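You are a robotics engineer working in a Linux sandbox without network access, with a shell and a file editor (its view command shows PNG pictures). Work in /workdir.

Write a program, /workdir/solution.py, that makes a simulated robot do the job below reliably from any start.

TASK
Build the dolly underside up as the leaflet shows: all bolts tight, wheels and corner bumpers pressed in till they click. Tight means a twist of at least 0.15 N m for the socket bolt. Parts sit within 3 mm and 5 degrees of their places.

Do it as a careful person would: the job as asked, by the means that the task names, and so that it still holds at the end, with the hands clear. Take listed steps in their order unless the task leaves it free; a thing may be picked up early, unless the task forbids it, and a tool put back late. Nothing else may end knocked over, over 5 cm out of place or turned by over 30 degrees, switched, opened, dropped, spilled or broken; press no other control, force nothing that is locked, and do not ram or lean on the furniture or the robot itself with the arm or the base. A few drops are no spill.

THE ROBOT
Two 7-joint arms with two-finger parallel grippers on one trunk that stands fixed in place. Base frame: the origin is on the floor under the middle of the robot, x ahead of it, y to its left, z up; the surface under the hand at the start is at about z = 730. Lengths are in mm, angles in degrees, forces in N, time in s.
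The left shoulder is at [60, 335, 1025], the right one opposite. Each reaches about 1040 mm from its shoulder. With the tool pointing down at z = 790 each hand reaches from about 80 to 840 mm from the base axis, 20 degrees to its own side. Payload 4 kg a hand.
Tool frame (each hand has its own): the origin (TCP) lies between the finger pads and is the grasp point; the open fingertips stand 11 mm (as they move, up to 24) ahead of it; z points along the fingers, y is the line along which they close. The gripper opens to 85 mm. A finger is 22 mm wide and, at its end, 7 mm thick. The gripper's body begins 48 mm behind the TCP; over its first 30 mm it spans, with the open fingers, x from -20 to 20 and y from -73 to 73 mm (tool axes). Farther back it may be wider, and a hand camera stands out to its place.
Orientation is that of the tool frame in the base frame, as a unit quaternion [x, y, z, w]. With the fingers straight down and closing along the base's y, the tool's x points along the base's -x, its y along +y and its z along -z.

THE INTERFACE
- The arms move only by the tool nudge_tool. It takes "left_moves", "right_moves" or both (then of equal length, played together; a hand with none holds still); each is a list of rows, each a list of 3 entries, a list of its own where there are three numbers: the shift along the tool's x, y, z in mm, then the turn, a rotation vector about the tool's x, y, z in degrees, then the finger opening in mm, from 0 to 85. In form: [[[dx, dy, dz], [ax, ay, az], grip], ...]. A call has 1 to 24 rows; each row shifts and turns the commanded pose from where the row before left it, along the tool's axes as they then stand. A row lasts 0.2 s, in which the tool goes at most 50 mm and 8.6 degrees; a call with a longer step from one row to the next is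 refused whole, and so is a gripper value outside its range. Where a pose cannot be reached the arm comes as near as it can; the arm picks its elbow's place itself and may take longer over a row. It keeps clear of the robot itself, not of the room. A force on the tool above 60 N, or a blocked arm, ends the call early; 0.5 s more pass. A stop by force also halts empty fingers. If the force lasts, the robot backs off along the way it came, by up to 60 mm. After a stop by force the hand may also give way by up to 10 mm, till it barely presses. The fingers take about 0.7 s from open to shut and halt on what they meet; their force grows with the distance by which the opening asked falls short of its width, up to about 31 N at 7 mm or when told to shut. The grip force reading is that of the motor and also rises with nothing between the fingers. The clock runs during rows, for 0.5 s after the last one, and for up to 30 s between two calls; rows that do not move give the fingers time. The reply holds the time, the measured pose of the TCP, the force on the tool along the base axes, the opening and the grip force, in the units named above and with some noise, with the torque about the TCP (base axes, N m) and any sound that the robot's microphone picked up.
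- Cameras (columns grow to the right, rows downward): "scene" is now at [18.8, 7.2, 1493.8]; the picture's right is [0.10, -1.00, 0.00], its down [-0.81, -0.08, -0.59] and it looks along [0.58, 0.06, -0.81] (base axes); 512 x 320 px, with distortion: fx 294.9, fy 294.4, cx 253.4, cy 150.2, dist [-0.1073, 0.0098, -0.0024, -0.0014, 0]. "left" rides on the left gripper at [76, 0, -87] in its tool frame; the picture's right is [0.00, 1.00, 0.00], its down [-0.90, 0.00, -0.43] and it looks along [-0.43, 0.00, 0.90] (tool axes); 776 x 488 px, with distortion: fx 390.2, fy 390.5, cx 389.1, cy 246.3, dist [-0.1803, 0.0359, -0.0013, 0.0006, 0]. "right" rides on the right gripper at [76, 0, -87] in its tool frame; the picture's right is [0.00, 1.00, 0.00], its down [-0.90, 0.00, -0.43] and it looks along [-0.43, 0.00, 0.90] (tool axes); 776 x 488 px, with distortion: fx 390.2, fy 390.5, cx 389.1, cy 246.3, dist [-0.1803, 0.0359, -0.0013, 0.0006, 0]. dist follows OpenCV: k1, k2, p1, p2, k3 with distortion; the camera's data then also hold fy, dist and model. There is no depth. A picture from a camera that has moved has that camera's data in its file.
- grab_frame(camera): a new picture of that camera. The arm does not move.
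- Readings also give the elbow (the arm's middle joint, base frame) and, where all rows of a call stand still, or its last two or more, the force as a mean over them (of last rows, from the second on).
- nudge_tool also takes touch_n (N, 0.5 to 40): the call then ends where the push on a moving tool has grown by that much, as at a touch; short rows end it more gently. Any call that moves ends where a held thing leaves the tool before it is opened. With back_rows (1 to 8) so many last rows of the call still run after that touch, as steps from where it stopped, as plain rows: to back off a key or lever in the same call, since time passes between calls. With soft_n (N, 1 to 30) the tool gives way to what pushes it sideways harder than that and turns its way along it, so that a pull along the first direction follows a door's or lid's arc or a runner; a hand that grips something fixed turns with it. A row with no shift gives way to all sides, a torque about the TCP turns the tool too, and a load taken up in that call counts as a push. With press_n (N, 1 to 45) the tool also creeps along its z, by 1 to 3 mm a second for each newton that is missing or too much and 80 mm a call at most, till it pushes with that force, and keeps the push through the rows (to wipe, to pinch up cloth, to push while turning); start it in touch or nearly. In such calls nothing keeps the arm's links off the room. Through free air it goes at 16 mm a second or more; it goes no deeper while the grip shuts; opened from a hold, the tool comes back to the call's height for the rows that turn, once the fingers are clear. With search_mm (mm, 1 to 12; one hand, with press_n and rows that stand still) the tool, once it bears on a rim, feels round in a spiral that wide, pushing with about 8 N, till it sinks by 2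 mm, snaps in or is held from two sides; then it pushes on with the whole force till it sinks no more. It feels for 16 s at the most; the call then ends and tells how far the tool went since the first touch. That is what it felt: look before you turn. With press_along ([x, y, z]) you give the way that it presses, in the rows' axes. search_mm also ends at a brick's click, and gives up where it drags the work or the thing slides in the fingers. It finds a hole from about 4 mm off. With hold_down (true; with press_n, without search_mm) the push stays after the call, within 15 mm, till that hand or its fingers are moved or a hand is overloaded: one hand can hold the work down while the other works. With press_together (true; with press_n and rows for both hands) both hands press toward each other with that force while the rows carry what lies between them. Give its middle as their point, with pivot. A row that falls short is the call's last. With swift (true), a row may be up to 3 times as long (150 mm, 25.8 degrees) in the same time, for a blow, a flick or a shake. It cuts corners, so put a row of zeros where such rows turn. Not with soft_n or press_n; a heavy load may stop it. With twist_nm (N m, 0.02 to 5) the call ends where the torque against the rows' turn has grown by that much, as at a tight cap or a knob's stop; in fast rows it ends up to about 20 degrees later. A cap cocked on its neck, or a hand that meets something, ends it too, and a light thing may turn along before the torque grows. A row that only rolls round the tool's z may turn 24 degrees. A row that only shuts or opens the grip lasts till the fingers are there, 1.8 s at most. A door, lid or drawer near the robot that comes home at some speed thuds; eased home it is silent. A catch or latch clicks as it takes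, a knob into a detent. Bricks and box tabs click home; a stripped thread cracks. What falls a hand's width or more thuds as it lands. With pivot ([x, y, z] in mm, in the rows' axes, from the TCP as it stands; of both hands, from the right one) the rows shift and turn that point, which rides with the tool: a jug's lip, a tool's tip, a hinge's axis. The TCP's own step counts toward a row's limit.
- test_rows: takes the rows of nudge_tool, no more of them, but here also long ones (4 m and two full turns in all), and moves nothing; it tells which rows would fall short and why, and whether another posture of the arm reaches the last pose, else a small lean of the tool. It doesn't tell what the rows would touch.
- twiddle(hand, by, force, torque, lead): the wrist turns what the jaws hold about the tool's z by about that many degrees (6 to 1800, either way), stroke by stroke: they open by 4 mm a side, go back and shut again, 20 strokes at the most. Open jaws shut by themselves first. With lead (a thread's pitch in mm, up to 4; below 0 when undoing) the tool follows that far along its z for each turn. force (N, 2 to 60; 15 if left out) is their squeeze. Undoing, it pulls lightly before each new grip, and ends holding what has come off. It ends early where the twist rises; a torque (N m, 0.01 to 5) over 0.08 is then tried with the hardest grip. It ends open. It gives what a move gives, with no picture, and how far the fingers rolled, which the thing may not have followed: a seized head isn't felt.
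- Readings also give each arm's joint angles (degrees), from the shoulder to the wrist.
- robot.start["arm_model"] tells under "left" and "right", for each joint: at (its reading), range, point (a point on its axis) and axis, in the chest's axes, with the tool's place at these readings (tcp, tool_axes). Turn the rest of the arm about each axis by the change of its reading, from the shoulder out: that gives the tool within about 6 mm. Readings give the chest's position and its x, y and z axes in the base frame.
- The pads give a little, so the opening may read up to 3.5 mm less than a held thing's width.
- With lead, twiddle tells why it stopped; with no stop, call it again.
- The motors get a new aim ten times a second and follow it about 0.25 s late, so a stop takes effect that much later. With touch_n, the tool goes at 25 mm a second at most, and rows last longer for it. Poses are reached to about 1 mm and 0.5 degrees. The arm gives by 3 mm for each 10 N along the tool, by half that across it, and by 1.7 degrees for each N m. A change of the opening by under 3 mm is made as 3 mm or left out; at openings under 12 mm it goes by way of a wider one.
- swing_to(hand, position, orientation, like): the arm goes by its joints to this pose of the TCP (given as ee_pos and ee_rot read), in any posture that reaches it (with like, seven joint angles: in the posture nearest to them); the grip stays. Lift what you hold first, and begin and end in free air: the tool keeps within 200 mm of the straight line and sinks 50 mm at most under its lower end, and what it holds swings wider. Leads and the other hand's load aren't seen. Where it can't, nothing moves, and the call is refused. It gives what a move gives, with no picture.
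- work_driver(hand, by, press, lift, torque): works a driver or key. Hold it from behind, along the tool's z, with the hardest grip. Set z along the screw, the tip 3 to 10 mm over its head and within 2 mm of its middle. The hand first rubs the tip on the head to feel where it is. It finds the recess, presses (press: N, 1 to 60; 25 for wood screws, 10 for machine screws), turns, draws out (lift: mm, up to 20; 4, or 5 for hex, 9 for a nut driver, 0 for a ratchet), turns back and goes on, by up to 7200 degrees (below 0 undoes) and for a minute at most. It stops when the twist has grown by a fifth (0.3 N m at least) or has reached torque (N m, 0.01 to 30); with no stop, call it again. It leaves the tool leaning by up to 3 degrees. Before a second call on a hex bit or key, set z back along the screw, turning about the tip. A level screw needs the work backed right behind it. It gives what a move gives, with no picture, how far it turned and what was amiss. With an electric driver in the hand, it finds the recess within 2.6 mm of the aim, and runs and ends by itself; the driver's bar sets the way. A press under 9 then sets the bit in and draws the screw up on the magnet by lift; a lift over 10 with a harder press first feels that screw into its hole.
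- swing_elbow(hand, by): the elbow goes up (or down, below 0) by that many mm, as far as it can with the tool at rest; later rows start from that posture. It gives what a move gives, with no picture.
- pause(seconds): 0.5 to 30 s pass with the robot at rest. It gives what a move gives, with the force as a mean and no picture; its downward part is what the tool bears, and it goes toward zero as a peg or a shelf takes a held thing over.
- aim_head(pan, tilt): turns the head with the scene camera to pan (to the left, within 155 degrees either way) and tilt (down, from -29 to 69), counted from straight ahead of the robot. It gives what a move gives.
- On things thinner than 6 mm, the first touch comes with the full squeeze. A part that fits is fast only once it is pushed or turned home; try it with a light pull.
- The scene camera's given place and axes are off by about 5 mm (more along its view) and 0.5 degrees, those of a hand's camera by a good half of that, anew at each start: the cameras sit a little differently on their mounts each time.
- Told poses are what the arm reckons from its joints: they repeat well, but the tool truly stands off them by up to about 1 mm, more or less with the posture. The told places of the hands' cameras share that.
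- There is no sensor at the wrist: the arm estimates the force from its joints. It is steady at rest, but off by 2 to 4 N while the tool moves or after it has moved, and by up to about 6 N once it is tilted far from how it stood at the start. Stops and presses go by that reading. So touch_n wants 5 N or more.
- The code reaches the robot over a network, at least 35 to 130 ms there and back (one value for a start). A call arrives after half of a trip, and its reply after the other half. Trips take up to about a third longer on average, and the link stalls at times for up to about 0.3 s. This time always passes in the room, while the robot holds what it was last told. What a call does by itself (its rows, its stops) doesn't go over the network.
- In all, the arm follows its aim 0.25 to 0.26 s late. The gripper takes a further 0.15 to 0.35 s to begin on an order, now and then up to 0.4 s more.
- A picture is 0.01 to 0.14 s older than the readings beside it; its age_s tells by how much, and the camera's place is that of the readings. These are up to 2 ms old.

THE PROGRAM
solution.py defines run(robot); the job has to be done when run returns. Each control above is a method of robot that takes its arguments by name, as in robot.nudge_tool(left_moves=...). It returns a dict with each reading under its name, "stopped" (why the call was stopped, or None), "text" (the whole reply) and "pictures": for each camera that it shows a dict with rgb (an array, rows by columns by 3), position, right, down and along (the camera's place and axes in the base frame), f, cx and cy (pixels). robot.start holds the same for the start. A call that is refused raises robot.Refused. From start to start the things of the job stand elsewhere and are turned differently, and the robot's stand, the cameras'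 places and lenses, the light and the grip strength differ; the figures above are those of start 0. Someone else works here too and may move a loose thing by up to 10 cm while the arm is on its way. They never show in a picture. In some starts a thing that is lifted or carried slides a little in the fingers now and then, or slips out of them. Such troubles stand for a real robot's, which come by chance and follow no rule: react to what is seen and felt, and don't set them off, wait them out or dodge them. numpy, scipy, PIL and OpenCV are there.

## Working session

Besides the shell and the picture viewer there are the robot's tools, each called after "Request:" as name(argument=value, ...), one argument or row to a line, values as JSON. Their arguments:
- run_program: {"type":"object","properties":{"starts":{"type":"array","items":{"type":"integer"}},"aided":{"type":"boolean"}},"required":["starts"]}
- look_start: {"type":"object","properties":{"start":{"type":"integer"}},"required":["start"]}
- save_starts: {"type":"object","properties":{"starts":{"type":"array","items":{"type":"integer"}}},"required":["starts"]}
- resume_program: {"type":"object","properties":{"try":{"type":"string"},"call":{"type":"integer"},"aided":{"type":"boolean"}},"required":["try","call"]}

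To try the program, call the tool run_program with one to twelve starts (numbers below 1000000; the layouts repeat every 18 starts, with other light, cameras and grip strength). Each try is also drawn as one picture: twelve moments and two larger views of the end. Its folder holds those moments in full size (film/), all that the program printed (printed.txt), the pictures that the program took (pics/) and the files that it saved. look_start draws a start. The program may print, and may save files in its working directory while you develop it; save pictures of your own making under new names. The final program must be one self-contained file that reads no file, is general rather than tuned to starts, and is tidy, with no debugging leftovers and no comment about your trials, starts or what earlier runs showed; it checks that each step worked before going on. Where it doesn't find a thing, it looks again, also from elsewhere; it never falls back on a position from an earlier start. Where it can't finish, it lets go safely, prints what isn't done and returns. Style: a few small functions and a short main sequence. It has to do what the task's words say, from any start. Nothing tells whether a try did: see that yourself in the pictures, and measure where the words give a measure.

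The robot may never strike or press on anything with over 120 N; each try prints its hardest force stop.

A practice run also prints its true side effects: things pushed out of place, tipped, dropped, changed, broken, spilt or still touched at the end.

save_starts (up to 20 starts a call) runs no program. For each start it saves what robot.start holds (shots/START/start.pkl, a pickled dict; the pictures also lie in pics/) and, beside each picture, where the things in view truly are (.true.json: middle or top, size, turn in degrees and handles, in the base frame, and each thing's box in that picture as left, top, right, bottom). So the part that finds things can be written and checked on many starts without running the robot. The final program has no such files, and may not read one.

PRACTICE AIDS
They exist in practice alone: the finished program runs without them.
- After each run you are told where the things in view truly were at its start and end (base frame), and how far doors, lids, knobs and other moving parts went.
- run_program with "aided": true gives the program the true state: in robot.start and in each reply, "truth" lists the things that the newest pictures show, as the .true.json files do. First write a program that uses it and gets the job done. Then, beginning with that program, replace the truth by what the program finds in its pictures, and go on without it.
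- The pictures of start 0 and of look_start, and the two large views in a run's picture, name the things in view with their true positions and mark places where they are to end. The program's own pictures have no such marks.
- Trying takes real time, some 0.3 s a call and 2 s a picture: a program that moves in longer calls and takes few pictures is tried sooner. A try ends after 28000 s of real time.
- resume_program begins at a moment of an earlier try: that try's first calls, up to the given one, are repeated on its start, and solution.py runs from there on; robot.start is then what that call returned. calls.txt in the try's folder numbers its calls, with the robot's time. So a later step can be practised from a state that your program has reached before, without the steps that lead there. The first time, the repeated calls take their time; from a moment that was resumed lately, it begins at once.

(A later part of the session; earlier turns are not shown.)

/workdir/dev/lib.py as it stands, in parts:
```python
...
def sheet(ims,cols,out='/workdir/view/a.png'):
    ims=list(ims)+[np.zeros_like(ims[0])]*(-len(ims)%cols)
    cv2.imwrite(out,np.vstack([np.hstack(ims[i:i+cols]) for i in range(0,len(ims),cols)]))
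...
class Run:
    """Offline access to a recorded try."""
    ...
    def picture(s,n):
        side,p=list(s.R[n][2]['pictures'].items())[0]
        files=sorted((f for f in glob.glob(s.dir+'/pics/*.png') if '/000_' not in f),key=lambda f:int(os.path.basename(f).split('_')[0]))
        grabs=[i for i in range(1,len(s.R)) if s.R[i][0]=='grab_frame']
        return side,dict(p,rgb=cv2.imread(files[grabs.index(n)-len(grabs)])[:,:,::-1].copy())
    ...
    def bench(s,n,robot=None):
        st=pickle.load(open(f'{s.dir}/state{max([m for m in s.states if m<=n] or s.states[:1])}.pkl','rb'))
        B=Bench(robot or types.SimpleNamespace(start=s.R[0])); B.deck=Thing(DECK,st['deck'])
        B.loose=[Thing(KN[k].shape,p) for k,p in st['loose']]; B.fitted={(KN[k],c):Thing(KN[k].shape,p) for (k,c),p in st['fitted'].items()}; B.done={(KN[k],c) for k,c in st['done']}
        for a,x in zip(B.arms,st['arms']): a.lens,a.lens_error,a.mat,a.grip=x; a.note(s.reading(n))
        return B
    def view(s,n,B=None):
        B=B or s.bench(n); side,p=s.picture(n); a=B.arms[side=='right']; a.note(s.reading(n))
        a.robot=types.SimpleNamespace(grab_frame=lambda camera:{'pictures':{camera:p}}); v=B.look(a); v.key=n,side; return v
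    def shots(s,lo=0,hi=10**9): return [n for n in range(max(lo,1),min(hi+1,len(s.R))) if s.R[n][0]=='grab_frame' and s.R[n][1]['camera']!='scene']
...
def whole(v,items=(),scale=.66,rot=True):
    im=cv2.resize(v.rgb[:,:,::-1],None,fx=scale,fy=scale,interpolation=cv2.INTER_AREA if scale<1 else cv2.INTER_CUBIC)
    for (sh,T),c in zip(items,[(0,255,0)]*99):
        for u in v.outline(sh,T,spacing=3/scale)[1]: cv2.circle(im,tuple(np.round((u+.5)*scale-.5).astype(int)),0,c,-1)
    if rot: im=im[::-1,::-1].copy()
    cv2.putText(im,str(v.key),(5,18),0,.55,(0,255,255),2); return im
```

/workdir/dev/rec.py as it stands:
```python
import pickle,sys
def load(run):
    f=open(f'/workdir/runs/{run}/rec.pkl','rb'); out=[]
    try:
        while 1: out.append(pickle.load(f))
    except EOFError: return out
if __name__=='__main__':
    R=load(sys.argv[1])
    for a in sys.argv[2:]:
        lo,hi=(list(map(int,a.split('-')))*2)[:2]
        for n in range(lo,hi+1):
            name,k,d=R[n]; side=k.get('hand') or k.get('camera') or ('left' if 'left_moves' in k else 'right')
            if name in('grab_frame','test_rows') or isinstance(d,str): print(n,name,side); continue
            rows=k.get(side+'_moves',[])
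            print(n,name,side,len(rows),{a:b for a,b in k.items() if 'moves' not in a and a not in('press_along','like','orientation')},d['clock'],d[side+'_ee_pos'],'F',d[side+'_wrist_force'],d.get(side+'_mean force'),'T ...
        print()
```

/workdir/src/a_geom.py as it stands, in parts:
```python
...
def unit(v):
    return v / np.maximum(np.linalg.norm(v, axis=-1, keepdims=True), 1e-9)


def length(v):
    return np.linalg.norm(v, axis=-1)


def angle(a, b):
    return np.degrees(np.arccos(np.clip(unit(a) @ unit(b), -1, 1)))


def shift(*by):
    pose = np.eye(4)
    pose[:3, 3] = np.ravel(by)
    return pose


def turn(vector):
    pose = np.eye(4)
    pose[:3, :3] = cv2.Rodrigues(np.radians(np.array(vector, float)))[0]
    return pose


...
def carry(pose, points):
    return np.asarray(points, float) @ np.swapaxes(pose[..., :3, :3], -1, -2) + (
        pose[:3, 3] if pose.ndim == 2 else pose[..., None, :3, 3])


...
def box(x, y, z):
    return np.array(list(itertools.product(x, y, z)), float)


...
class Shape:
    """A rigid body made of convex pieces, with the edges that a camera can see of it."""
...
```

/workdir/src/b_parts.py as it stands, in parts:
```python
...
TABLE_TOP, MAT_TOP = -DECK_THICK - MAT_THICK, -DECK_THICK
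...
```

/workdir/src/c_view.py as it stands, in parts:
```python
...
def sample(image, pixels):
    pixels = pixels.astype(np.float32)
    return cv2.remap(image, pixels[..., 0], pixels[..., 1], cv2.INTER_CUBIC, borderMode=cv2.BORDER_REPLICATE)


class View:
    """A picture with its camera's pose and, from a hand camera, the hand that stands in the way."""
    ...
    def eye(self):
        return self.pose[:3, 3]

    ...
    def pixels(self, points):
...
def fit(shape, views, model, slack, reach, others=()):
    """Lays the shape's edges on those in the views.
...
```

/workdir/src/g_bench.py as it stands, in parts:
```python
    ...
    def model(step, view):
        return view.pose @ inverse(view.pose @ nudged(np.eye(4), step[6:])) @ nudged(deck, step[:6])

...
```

```bash
cd /workdir; cat > dev/swstat.py <<'E'
exec(open('/workdir/dev/lib.py').read())
def fk(model,j,chest):
    T=np.eye(4)
    for a,at,p,ax in zip(j,model['at'],model['point'],model['axis']):
        T=T@shift(p)@turn(unit(np.array(ax))*(a-at))@shift(-np.array(p))
    P=shift(model['tcp']); P[:3,:3]=np.array(model['tool_axes']).T
    return shift(chest)@T@P
if __name__=='__main__':
  rows=[]
  for d in sorted(glob.glob('/workdir/runs/02[2-8]_start*/rec.pkl')):
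    run=d.split('/')[-2]; R=load_rec(run); last=R[0]; seen=set()
    if 'arm_model' not in R[0]: continue
    for i in range(1,len(R)):
        n,k,r=R[i]
        if n=='swing_to':
            s=k['hand']; j0=np.array(last[s+'_joint angles']); ok=not isinstance(r,str)
            j1=np.array(r[s+'_joint angles'] if ok else k['like'])
            held=last[s+'_grasp_force']>8 and last[s+'_grip_width']>2
            key=(s,tuple((j0//8)),tuple(j1//8),ok)
            if key not in seen and (held or not ok):
                seen.add(key)
                P=np.array([fk(R[0]['arm_model'][s],j,R[0]['chest position']) for j in np.linspace(j0,j1,21)])
                a,b=P[0,:3,3],P[-1,:3,3]; t=np.clip((P[:,:3,3]-a)@(b-a)/max((b-a)@(b-a),1),0,1)
                dev=length(P[:,:3,3]-a-t[:,None]*(b-a)).max(); sink=min(a[2],b[2])-P[:,2,3].min()
                up=P[:,2,:3]; tilt=max(min(angle(u,up[0]),angle(u,up[-1])) for u in up); ends=angle(up[0],up[-1])
                good=length(b-k['position'])<15
                if good: rows.append((held,ok,run,i,round(dev),round(sink),round(tilt),round(max(angle(u,up[0]) for u in up)),round(ends),round(j0[5]),round(j1[5])))
        if isinstance(r,dict) and 'left_ee_pos' in r: last=r
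  for r in sorted(rows): print(*r)
E
python dev/swstat.py | awk '{k=$1$2$3; c[k]++; if (c[k]<=6) print}'
```

```text
False False 022_start53 297 419 0 86 86 1 -90 84
False False 028_start71 274 406 0 82 82 0 -81 84
True False 023_start0 513 392 181 74 74 3 24 59
True False 023_start0 517 378 184 70 70 3 24 53
True False 023_start0 518 409 182 79 79 3 24 64
True False 023_start4 832 181 165 44 44 4 44 71
True False 024_start9 66 18 13 21 40 40 82 131
True False 024_start9 70 26 18 22 40 40 82 131
True False 024_start9 71 11 7 21 40 40 82 132
True False 025_start13 211 206 22 67 67 0 -44 60
True False 025_start13 215 213 18 68 68 0 -44 59
True False 025_start13 216 202 29 66 66 0 -44 62
True False 025_start5 261 80 78 24 24 0 -23 43
True False 026_start57 723 314 7 57 60 3 -66 72
True False 026_start57 727 322 3 60 62 3 -66 69
True False 026_start57 728 307 13 55 58 3 -66 76
True False 026_start57 807 328 11 61 63 2 -77 72
True False 026_start57 811 340 6 63 65 2 -77 69
True False 026_start57 812 319 20 58 60 2 -77 76
True False 028_start68 613 301 126 57 57 0 -31 71
True False 028_start68 617 263 110 65 65 0 -31 62
True False 028_start68 618 341 140 50 50 0 -31 80
True False 028_start68 626 377 54 102 102 0 -81 79
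True False 028_start68 630 371 62 98 98 0 -81 81
True False 028_start68 631 383 48 107 107 0 -81 78
True False 028_start72 508 93 87 47 91 91 82 64
True False 028_start74 155 278 26 37 37 0 -56 53
True False 028_start74 159 286 34 37 37 0 -56 54
True False 028_start74 160 268 20 37 37 0 -56 51
True False 028_start74 167 386 102 42 42 0 -61 97
True False 028_start74 171 386 107 43 43 0 -61 99
True False 028_start74 172 385 98 41 41 0 -61 96
True True 022_start36 717 107 90 49 91 91 87 64
True True 022_start40 613 83 74 46 90 90 86 57
True True 022_start47 488 120 70 54 90 90 97 69
True True 023_start20 216 6 1 1 2 0 68 68
True True 023_start4 835 179 168 44 44 4 44 71
True True 023_start4 1111 100 83 44 90 90 74 58
True True 025_start5 262 81 81 23 24 0 -23 42
True True 026_start56 730 200 112 52 91 91 104 42
True True 026_start58 638 92 77 45 90 90 80 57
True True 026_start59 519 103 73 52 90 90 89 70
True True 026_start65 464 90 73 51 91 91 88 69
True True 028_start57 832 164 139 54 110 110 93 71
True True 028_start68 632 73 0 23 45 45 -81 -91
True True 028_start68 633 39 3 31 60 60 -91 -44
True True 028_start68 649 52 5 29 60 60 -50 -82
True True 028_start68 650 43 3 31 60 60 -82 -26
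True True 028_start68 666 62 11 31 60 60 -35 -76
True True 028_start68 667 53 5 30 60 60 -76 -23
True True 028_start72 509 95 90 47 92 92 82 64
True True 028_start76 546 86 74 47 90 90 86 56
```

View /workdir/runs/028_start57/film.png

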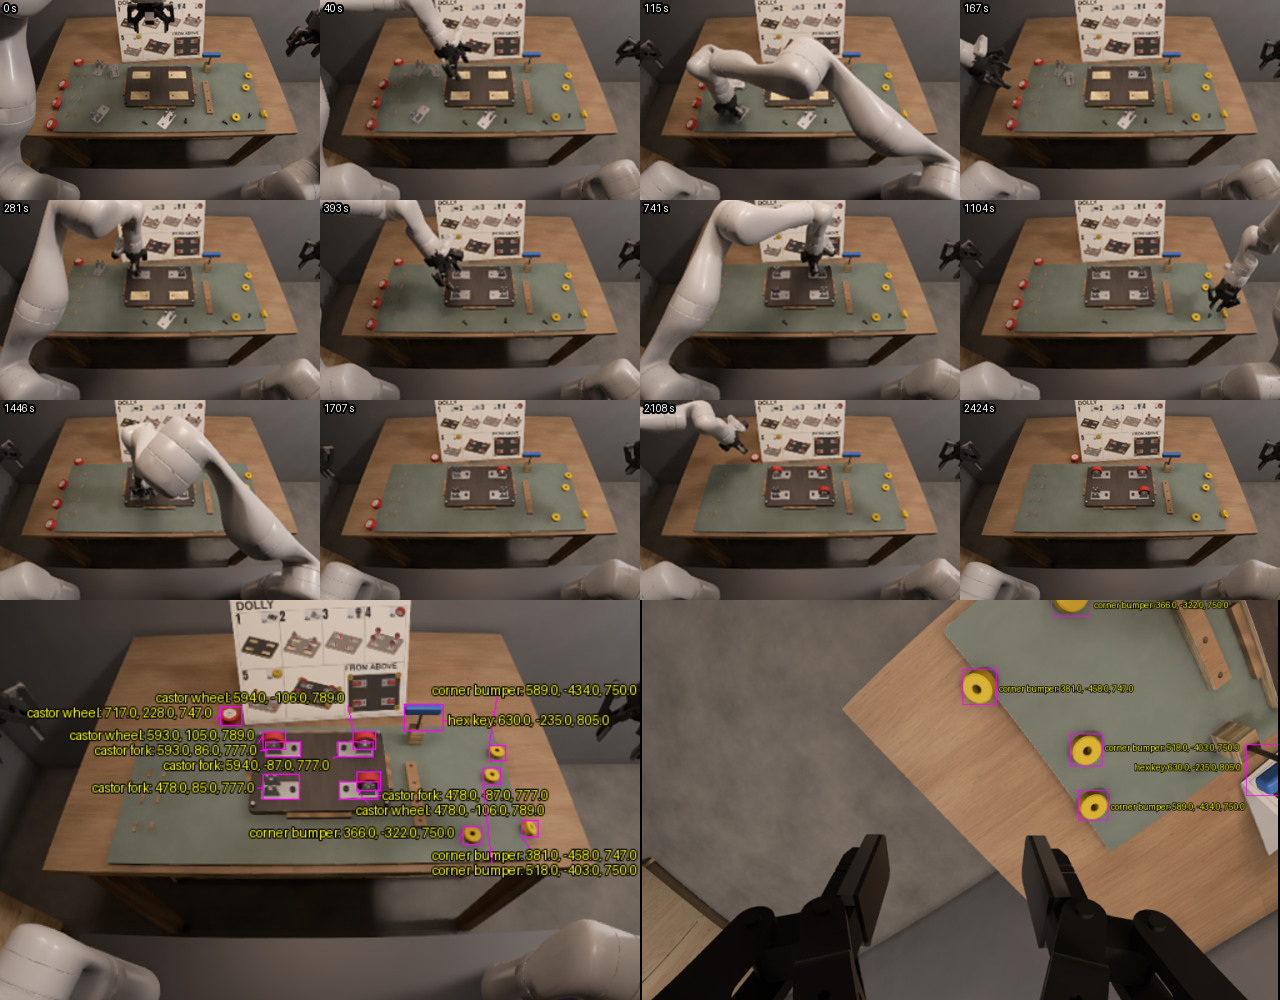

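```bash
cd /workdir; n=$(grep -n "left the tool" runs/028_start57/log.txt | head -1 | cut -d: -f1); sed -n "$((n-12)),\$p" runs/028_start57/log.txt | grep -E "install|TROUBLE|stock|examine|choose|left the" | cut -c1-200 | head -40; cat dev/pics.py
```

```text
[465 985] > install bolt (-1,-1)
[465 985]  < choose Plan(left 7.9 at [347.6  61.6 748.3] tilt 12>65 w13 hold [-6.6  0.  22.8] to [476.4 -58.4 767. ])
[465 985]  > examine bolt [347.6  61.6 748.3]/77 left [358.   72.9 769.9] 13
[471 995]  < examine [348.8  62.  748.5]/76
[477 1005]   nudge_tool left {'touch_n': 20} [359.5, 73.1, 790.9] F [-1.6, -0.5, 0.3] w 0.0 stopped in row 6 (left hand): the held thing left the tool; the commanded pose is now the measured one
[477 1005]   TROUBLE the part did not come up
[545 1074]  stock wh[442.  462.1 749.1]/20 wh[548.2 462.6 749.1]/19 wh[339.7 462.8 749.1]/19 wh[692.5 417.  747.6]/19 bu[ 588.7 -432.6  750.1]/2 bu[ 517.7 -402.   750.5]/3 bu[ 365.7 -321.6  750.6]/2 b
[545 1074] > install bolt (-1,-1)
[545 1074]  < choose Plan(right 8.6 at [ 374.3 -385.9  748.2] tilt 12>65 w13 hold [-6.6  0.  22.8] to [476.4 -58.4 767. ])
[545 1074]  > examine bolt [ 374.3 -385.9  748.2]/77 right [ 387.5 -393.2  769.9] 13
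[551 1100]  < examine [ 374.9 -385.9  748.3]/76
[606 1343] > install bolt (-1,1)
[606 1343]  < choose Plan(right 7.6 at [352.2  62.5 748.2] tilt 12>65 w13 hold [-6.6  0.  22.8] to [476.1  59.6 767.1])
[606 1343]  > examine bolt [352.2  62.5 748.2]/77 right [359.5  76.  769.9] 13
[612 1350]  < examine [352.5  63.6 748.4]/77
[669 1577] > install wheel (1,-1)
[669 1577]  < choose Plan(left 4.0 at [548.2 462.6 749.1] tilt 41>30 w50 hold [ 4.   0.  12.7] to [ 592.5 -104.2  788.8])
[669 1577]  > examine wheel [548.2 462.6 749.1]/19 left [548.2 457.3 761.3] 50
[678 1592]  < examine [548.3 464.4 748.6]/20
[707 1643] > install wheel (1,1)
[707 1643]  < choose Plan(left 4.6 at [692.5 417.  747.6] tilt 41>30 w50 hold [-4.   0.  12.7] to [592.1 105.8 788.9])
[707 1643]  > examine wheel [692.5 417.  747.6]/19 left [687.2 417.1 759.9] 50
[717 1666]  < examine [693.8 416.5 747.9]/19
[725 1680]    nudge_tool left {} [617.8, 205.0, 845.7] F [2.4, -1.7, -1.6] w 35.6 stopped in row 19 (left hand): the held thing left the tool; the commanded pose is now the measured one
[725 1680]    TROUBLE stopped in row 19 (left hand): the held thing left the tool; the commanded pose is now the measured one
[783 1755]  stock wh[441.8 463.9 748.2]/19 wh[339.5 464.5 748.3]/18 wh[716.8 228.5 747.1]/1 bu[ 517.7 -402.2  750.3]/2 bu[ 588.6 -432.5  750.5]/4 bu[ 365.7 -321.8  750.3]/2 bu[ 381.1 -457.3  746.7]/37
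[783 1755] > install wheel (1,1)
[783 1755]  < choose Plan(left 4.6 at [441.8 463.9 748.2] tilt 41>30 w50 hold [ 4.   0.  12.7] to [592.1 105.8 788.9])
[783 1755]  > examine wheel [441.8 463.9 748.2]/19 left [441.7 458.5 760.4] 50
[791 1777]  < examine [442.  464.7 748.3]/21
[816 1815] > install wheel (-1,-1)
[816 1815]  < choose Plan(left 4.8 at [339.5 464.5 748.3] tilt 63>45 w50 hold [ 0.   0.  12.7] to [ 476.5 -104.4  789. ])
[816 1815]  > examine wheel [339.5 464.5 748.3]/18 left [340.  475.8 754. ] 50
[823 1824]  < examine [339.9 463.9 748. ]/20
[850 1871] > install wheel (-1,1)
[850 1871]   > examine wheel [716.8 228.5 747.1]/1 left [705.8 230.3 776.9] 40
[856 1878]   < examine [716.7 228.1 747.8]/1
[856 1878]   TROUBLE no wheel can be got at
[910 1933]  stock wh[716.6 228.2 747.1]/1 bu[ 588.5 -432.5  750.4]/3 bu[ 517.6 -401.9  750.4]/3 bu[ 380.9 -457.3  746.1]/36 bu[ 365.5 -321.6  750.5]/2
[910 1933] > install wheel (-1,1)
# pics.py run lo hi [scale]: the hand pictures of a try with the known things drawn in
exec(open('/workdir/dev/lib.py').read())
r=Run(sys.argv[1]); lo,hi=int(sys.argv[2]),int(sys.argv[3]); sc=float(sys.argv[4]) if len(sys.argv)>4 else .66
B=r.bench(lo); sheet([whole(v,[(t.shape,t.pose) for t in B.parts()],sc) for v in r.views(lo,hi)],int(1600/776/sc+.01))
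```

```bash
cd /workdir; python - <<'E'
import json,glob
names={}
for s in range(18):
    out={}
    for f in sorted(glob.glob(f'shots/{s}/pics/*.true.json')):
        for t in json.load(open(f))['things']:
            names[t['name']]=t
            if t['name'] not in('castor fork','socket bolt','castor wheel','corner bumper'): out[t['name']]=t
    print(s,{k:(v['centre'],v.get('yaw')) for k,v in out.items()})
print(names.keys())
E
python dev/pics.py 028_start57 850 857 1.0
```

```text
0 {}
1 {}
2 {}
3 {}
4 {}
5 {}
6 {}
7 {}
8 {}
9 {'hex key': ([780.0, -135.0, 805.0], -90.0)}
10 {}
11 {}
12 {}
13 {}
14 {}
15 {}
16 {'hex key': ([580.0, -135.0, 805.0], -90.0), 'dolly deck': ([485.0, 100.0, 758.0], -90.0)}
17 {}
dict_keys(['castor fork', 'socket bolt', 'castor wheel', 'corner bumper', 'hex key', 'dolly deck'])
```

View /workdir/view/a.png

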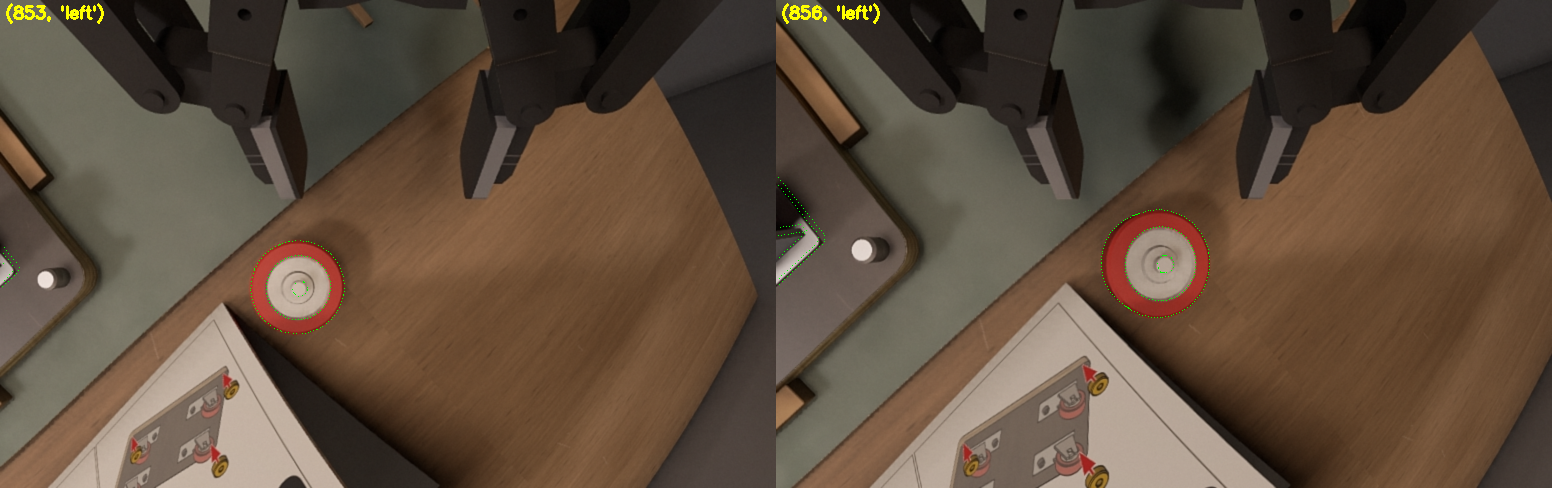

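```bash
cd /workdir; cat > /tmp/t.py <<'E'
exec(open('/workdir/dev/lib.py').read())
ims=[]
runs=[f'026_start{s}' for s in range(54,66)]+[f'028_start{s}' for s in range(66,72)]
for run in runs:
    r=Run(run); B=r.bench(100)
    n=next(i for i in range(1,20) if r.R[i][0]=='grab_frame')
    v=View(r.picture(n)[1])
    xs=np.arange(420,100,-1.5); ys=np.arange(300,-330,-1.5)
    g=box(xs,ys,[TABLE_TOP]).reshape(len(xs),len(ys),3)
    im=sample(v.rgb[:,:,::-1],v.pixels(carry(B.deck.pose,g.reshape(-1,3)).reshape(g.shape)))
    for y in (230,200,0,-200,-300): cv2.line(im,(int((300-y)/1.5),150),(int((300-y)/1.5),220),(0,255,0),1)
    cv2.line(im,(0,int((420-150)/1.5)),(500,int((420-150)/1.5)),(0,255,0),1)
    cv2.putText(im,run[-2:],(5,20),0,.7,(0,255,255),2)
    ims.append(im)
sheet(ims,4)
E
python /tmp/t.py
```

```text
(no output)
```

View /workdir/view/a.png

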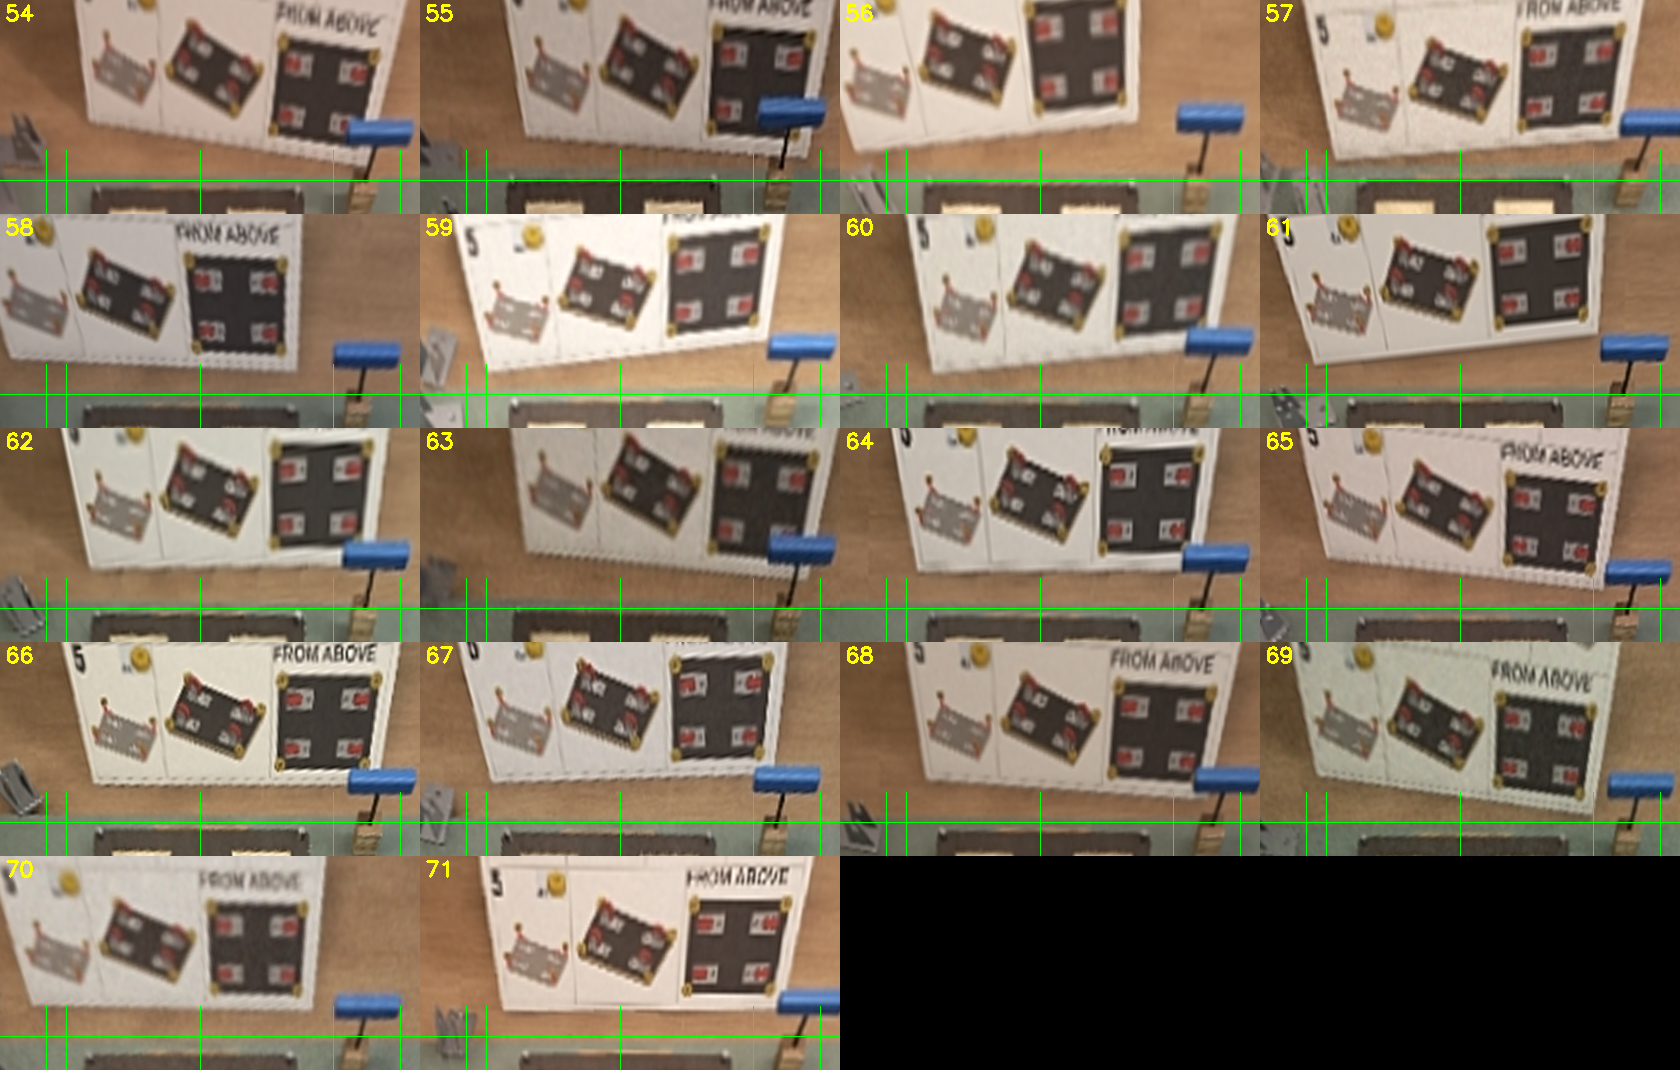

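```bash
cd /workdir; cat > /tmp/t.py <<'E'
exec(open('/workdir/dev/lib.py').read())
r=Run('026_start58'); B=r.bench(100)
n=next(i for i in range(1,20) if r.R[i][0]=='grab_frame')
V=[r.view(n,B) for n in r.shots(0,r.states[0])]
sheet([whole(v,[],.5) for v in V],4)
E
python /tmp/t.py; tail -8 dev/lib.py
```

```text
    def views(s,lo,hi):
        B=s.bench(lo); return [s.view(n,B) for n in s.shots(lo,hi)]
def whole(v,items=(),scale=.66,rot=True):
    im=cv2.resize(v.rgb[:,:,::-1],None,fx=scale,fy=scale,interpolation=cv2.INTER_AREA if scale<1 else cv2.INTER_CUBIC)
    for (sh,T),c in zip(items,[(0,255,0)]*99):
        for u in v.outline(sh,T,spacing=3/scale)[1]: cv2.circle(im,tuple(np.round((u+.5)*scale-.5).astype(int)),0,c,-1)
    if rot: im=im[::-1,::-1].copy()
    cv2.putText(im,str(v.key),(5,18),0,.55,(0,255,255),2); return im
```

View /workdir/view/a.png

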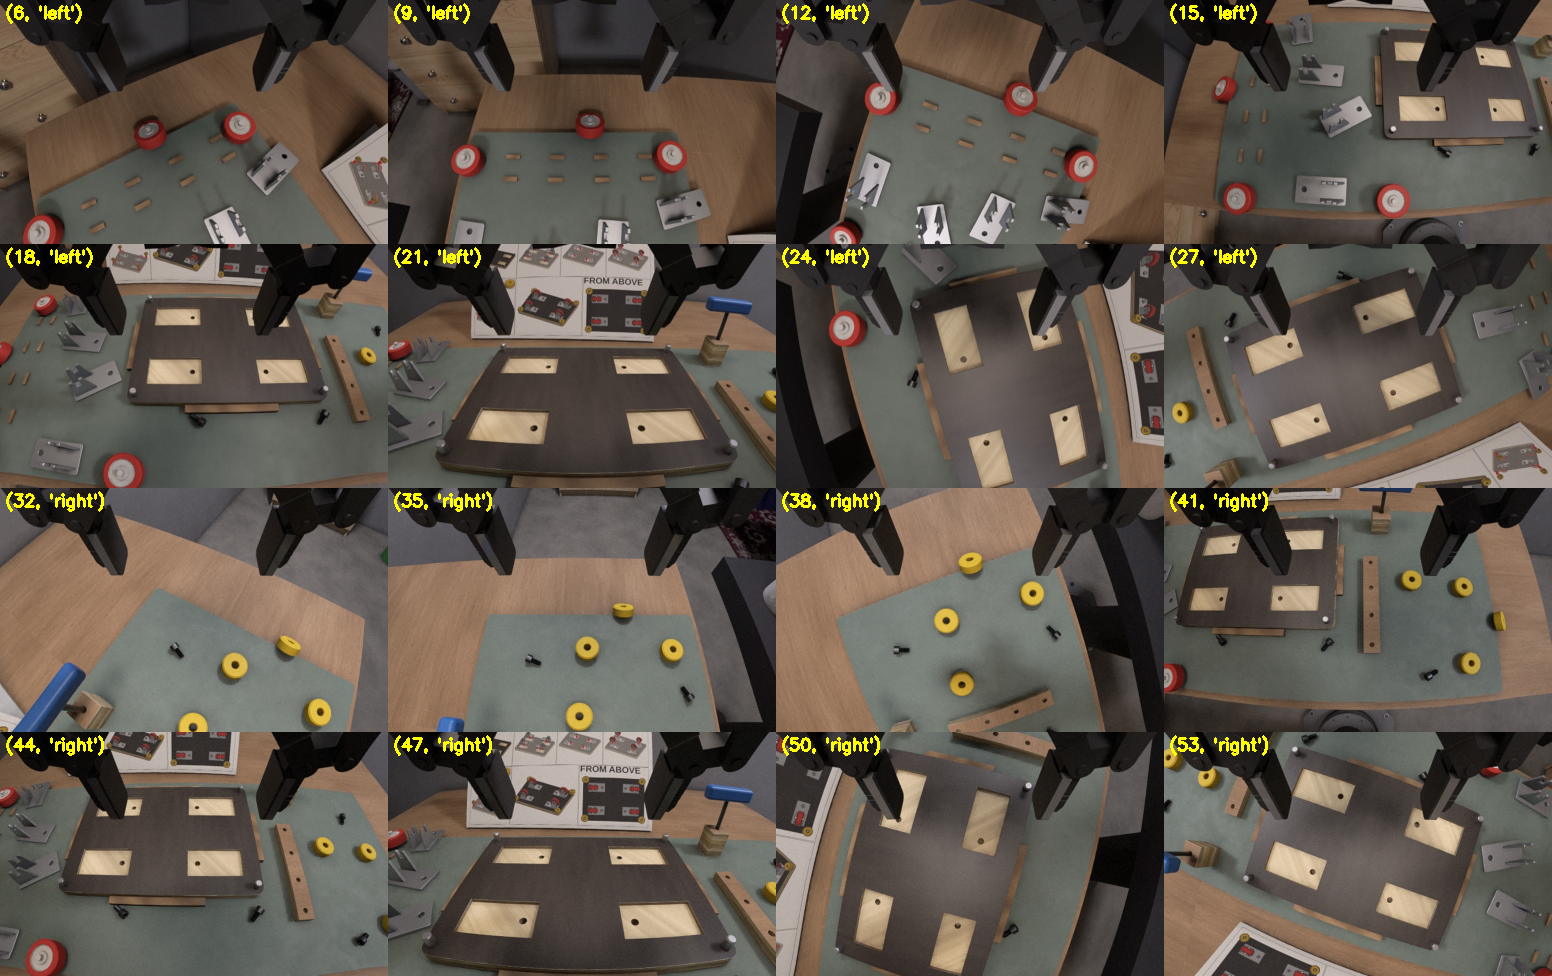

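```bash
cd /workdir; cat > /tmp/t.py <<'E'
exec(open('/workdir/dev/lib.py').read())
PL=Shape(box((0,.3),(-212,212),(0,300)))
for run,(x,y,yaw) in {'026_start58':(195,70,-2.5),'026_start62':(208,-46,0),'028_start71':(190,-40,0)}.items():
    r=Run(run); B=r.bench(100); D=B.deck.pose
    n=next(i for i in range(1,20) if r.R[i][0]=='grab_frame'); S=View(r.picture(n)[1]); S.key='scene'
    V=[r.view(n,B) for n in r.shots(0,r.states[0])]
    p=np.array([x,y,yaw,18,0,0,0.])
    def M(q): return D@shift(q[0],q[1],TABLE_TOP+q[6])@turn(q[2]*Z)@turn(q[3]*Y)@np.diag([1,1+q[4]/424,1+q[5]/300,1])
    for views,reach in (([S],30),([S]+V,8),([S]+V,4),([S]+V,2)):
        st,m=fit(PL,views,lambda s,v:M(p+s),[10,10,3,3,5,10,.02 if reach>8 else 2],reach); p=p+st; print(run,p,m)
    if run.endswith('58'): sheet([cv2.resize(whole(S,[(PL,M(p))],1.5,False),(776,488))]+[whole(V[i],[(PL,M(p))],1) for i in (0,5,7)],2)
E
python /tmp/t.py
```

```text
026_start58 [194.08  65.72  -2.83  21.92  -0.92   8.25  -0.  ] 0.8652568544090561
026_start58 [192.56  58.57  -2.35  28.84  -5.34   2.98   2.98] 0.6911242727037253
026_start58 [192.5   58.56  -2.34  28.98  -5.33   2.91   3.06] 0.6888150443451703
026_start58 [192.5   58.56  -2.34  28.97  -5.33   2.91   3.06] 0.6895505800904115
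026_start62 [213.72 -45.65   0.76  25.05  -5.25   2.43  -0.  ] 0.8773876606150773
026_start62 [206.72 -44.65   1.56  29.79  -3.9    0.78   5.67] 0.8072485839067467
026_start62 [206.68 -44.65   1.56  29.86  -3.88   0.75   5.72] 0.8079668289897823
026_start62 [206.68 -44.65   1.56  29.86  -3.88   0.75   5.72] 0.8080081929121403
028_start71 [189.82 -33.     0.29  27.13  -8.18  -0.6   -0.  ] 0.8936338723931576
028_start71 [196.95 -25.4    0.07  29.42  -4.12  -6.77   2.71] 0.6512607073777344
028_start71 [196.91 -25.39   0.07  29.47  -4.11  -6.81   2.77] 0.6528526691362464
028_start71 [196.85 -25.39   0.06  29.56  -4.1   -6.87   2.87] 0.6563812343610058
```

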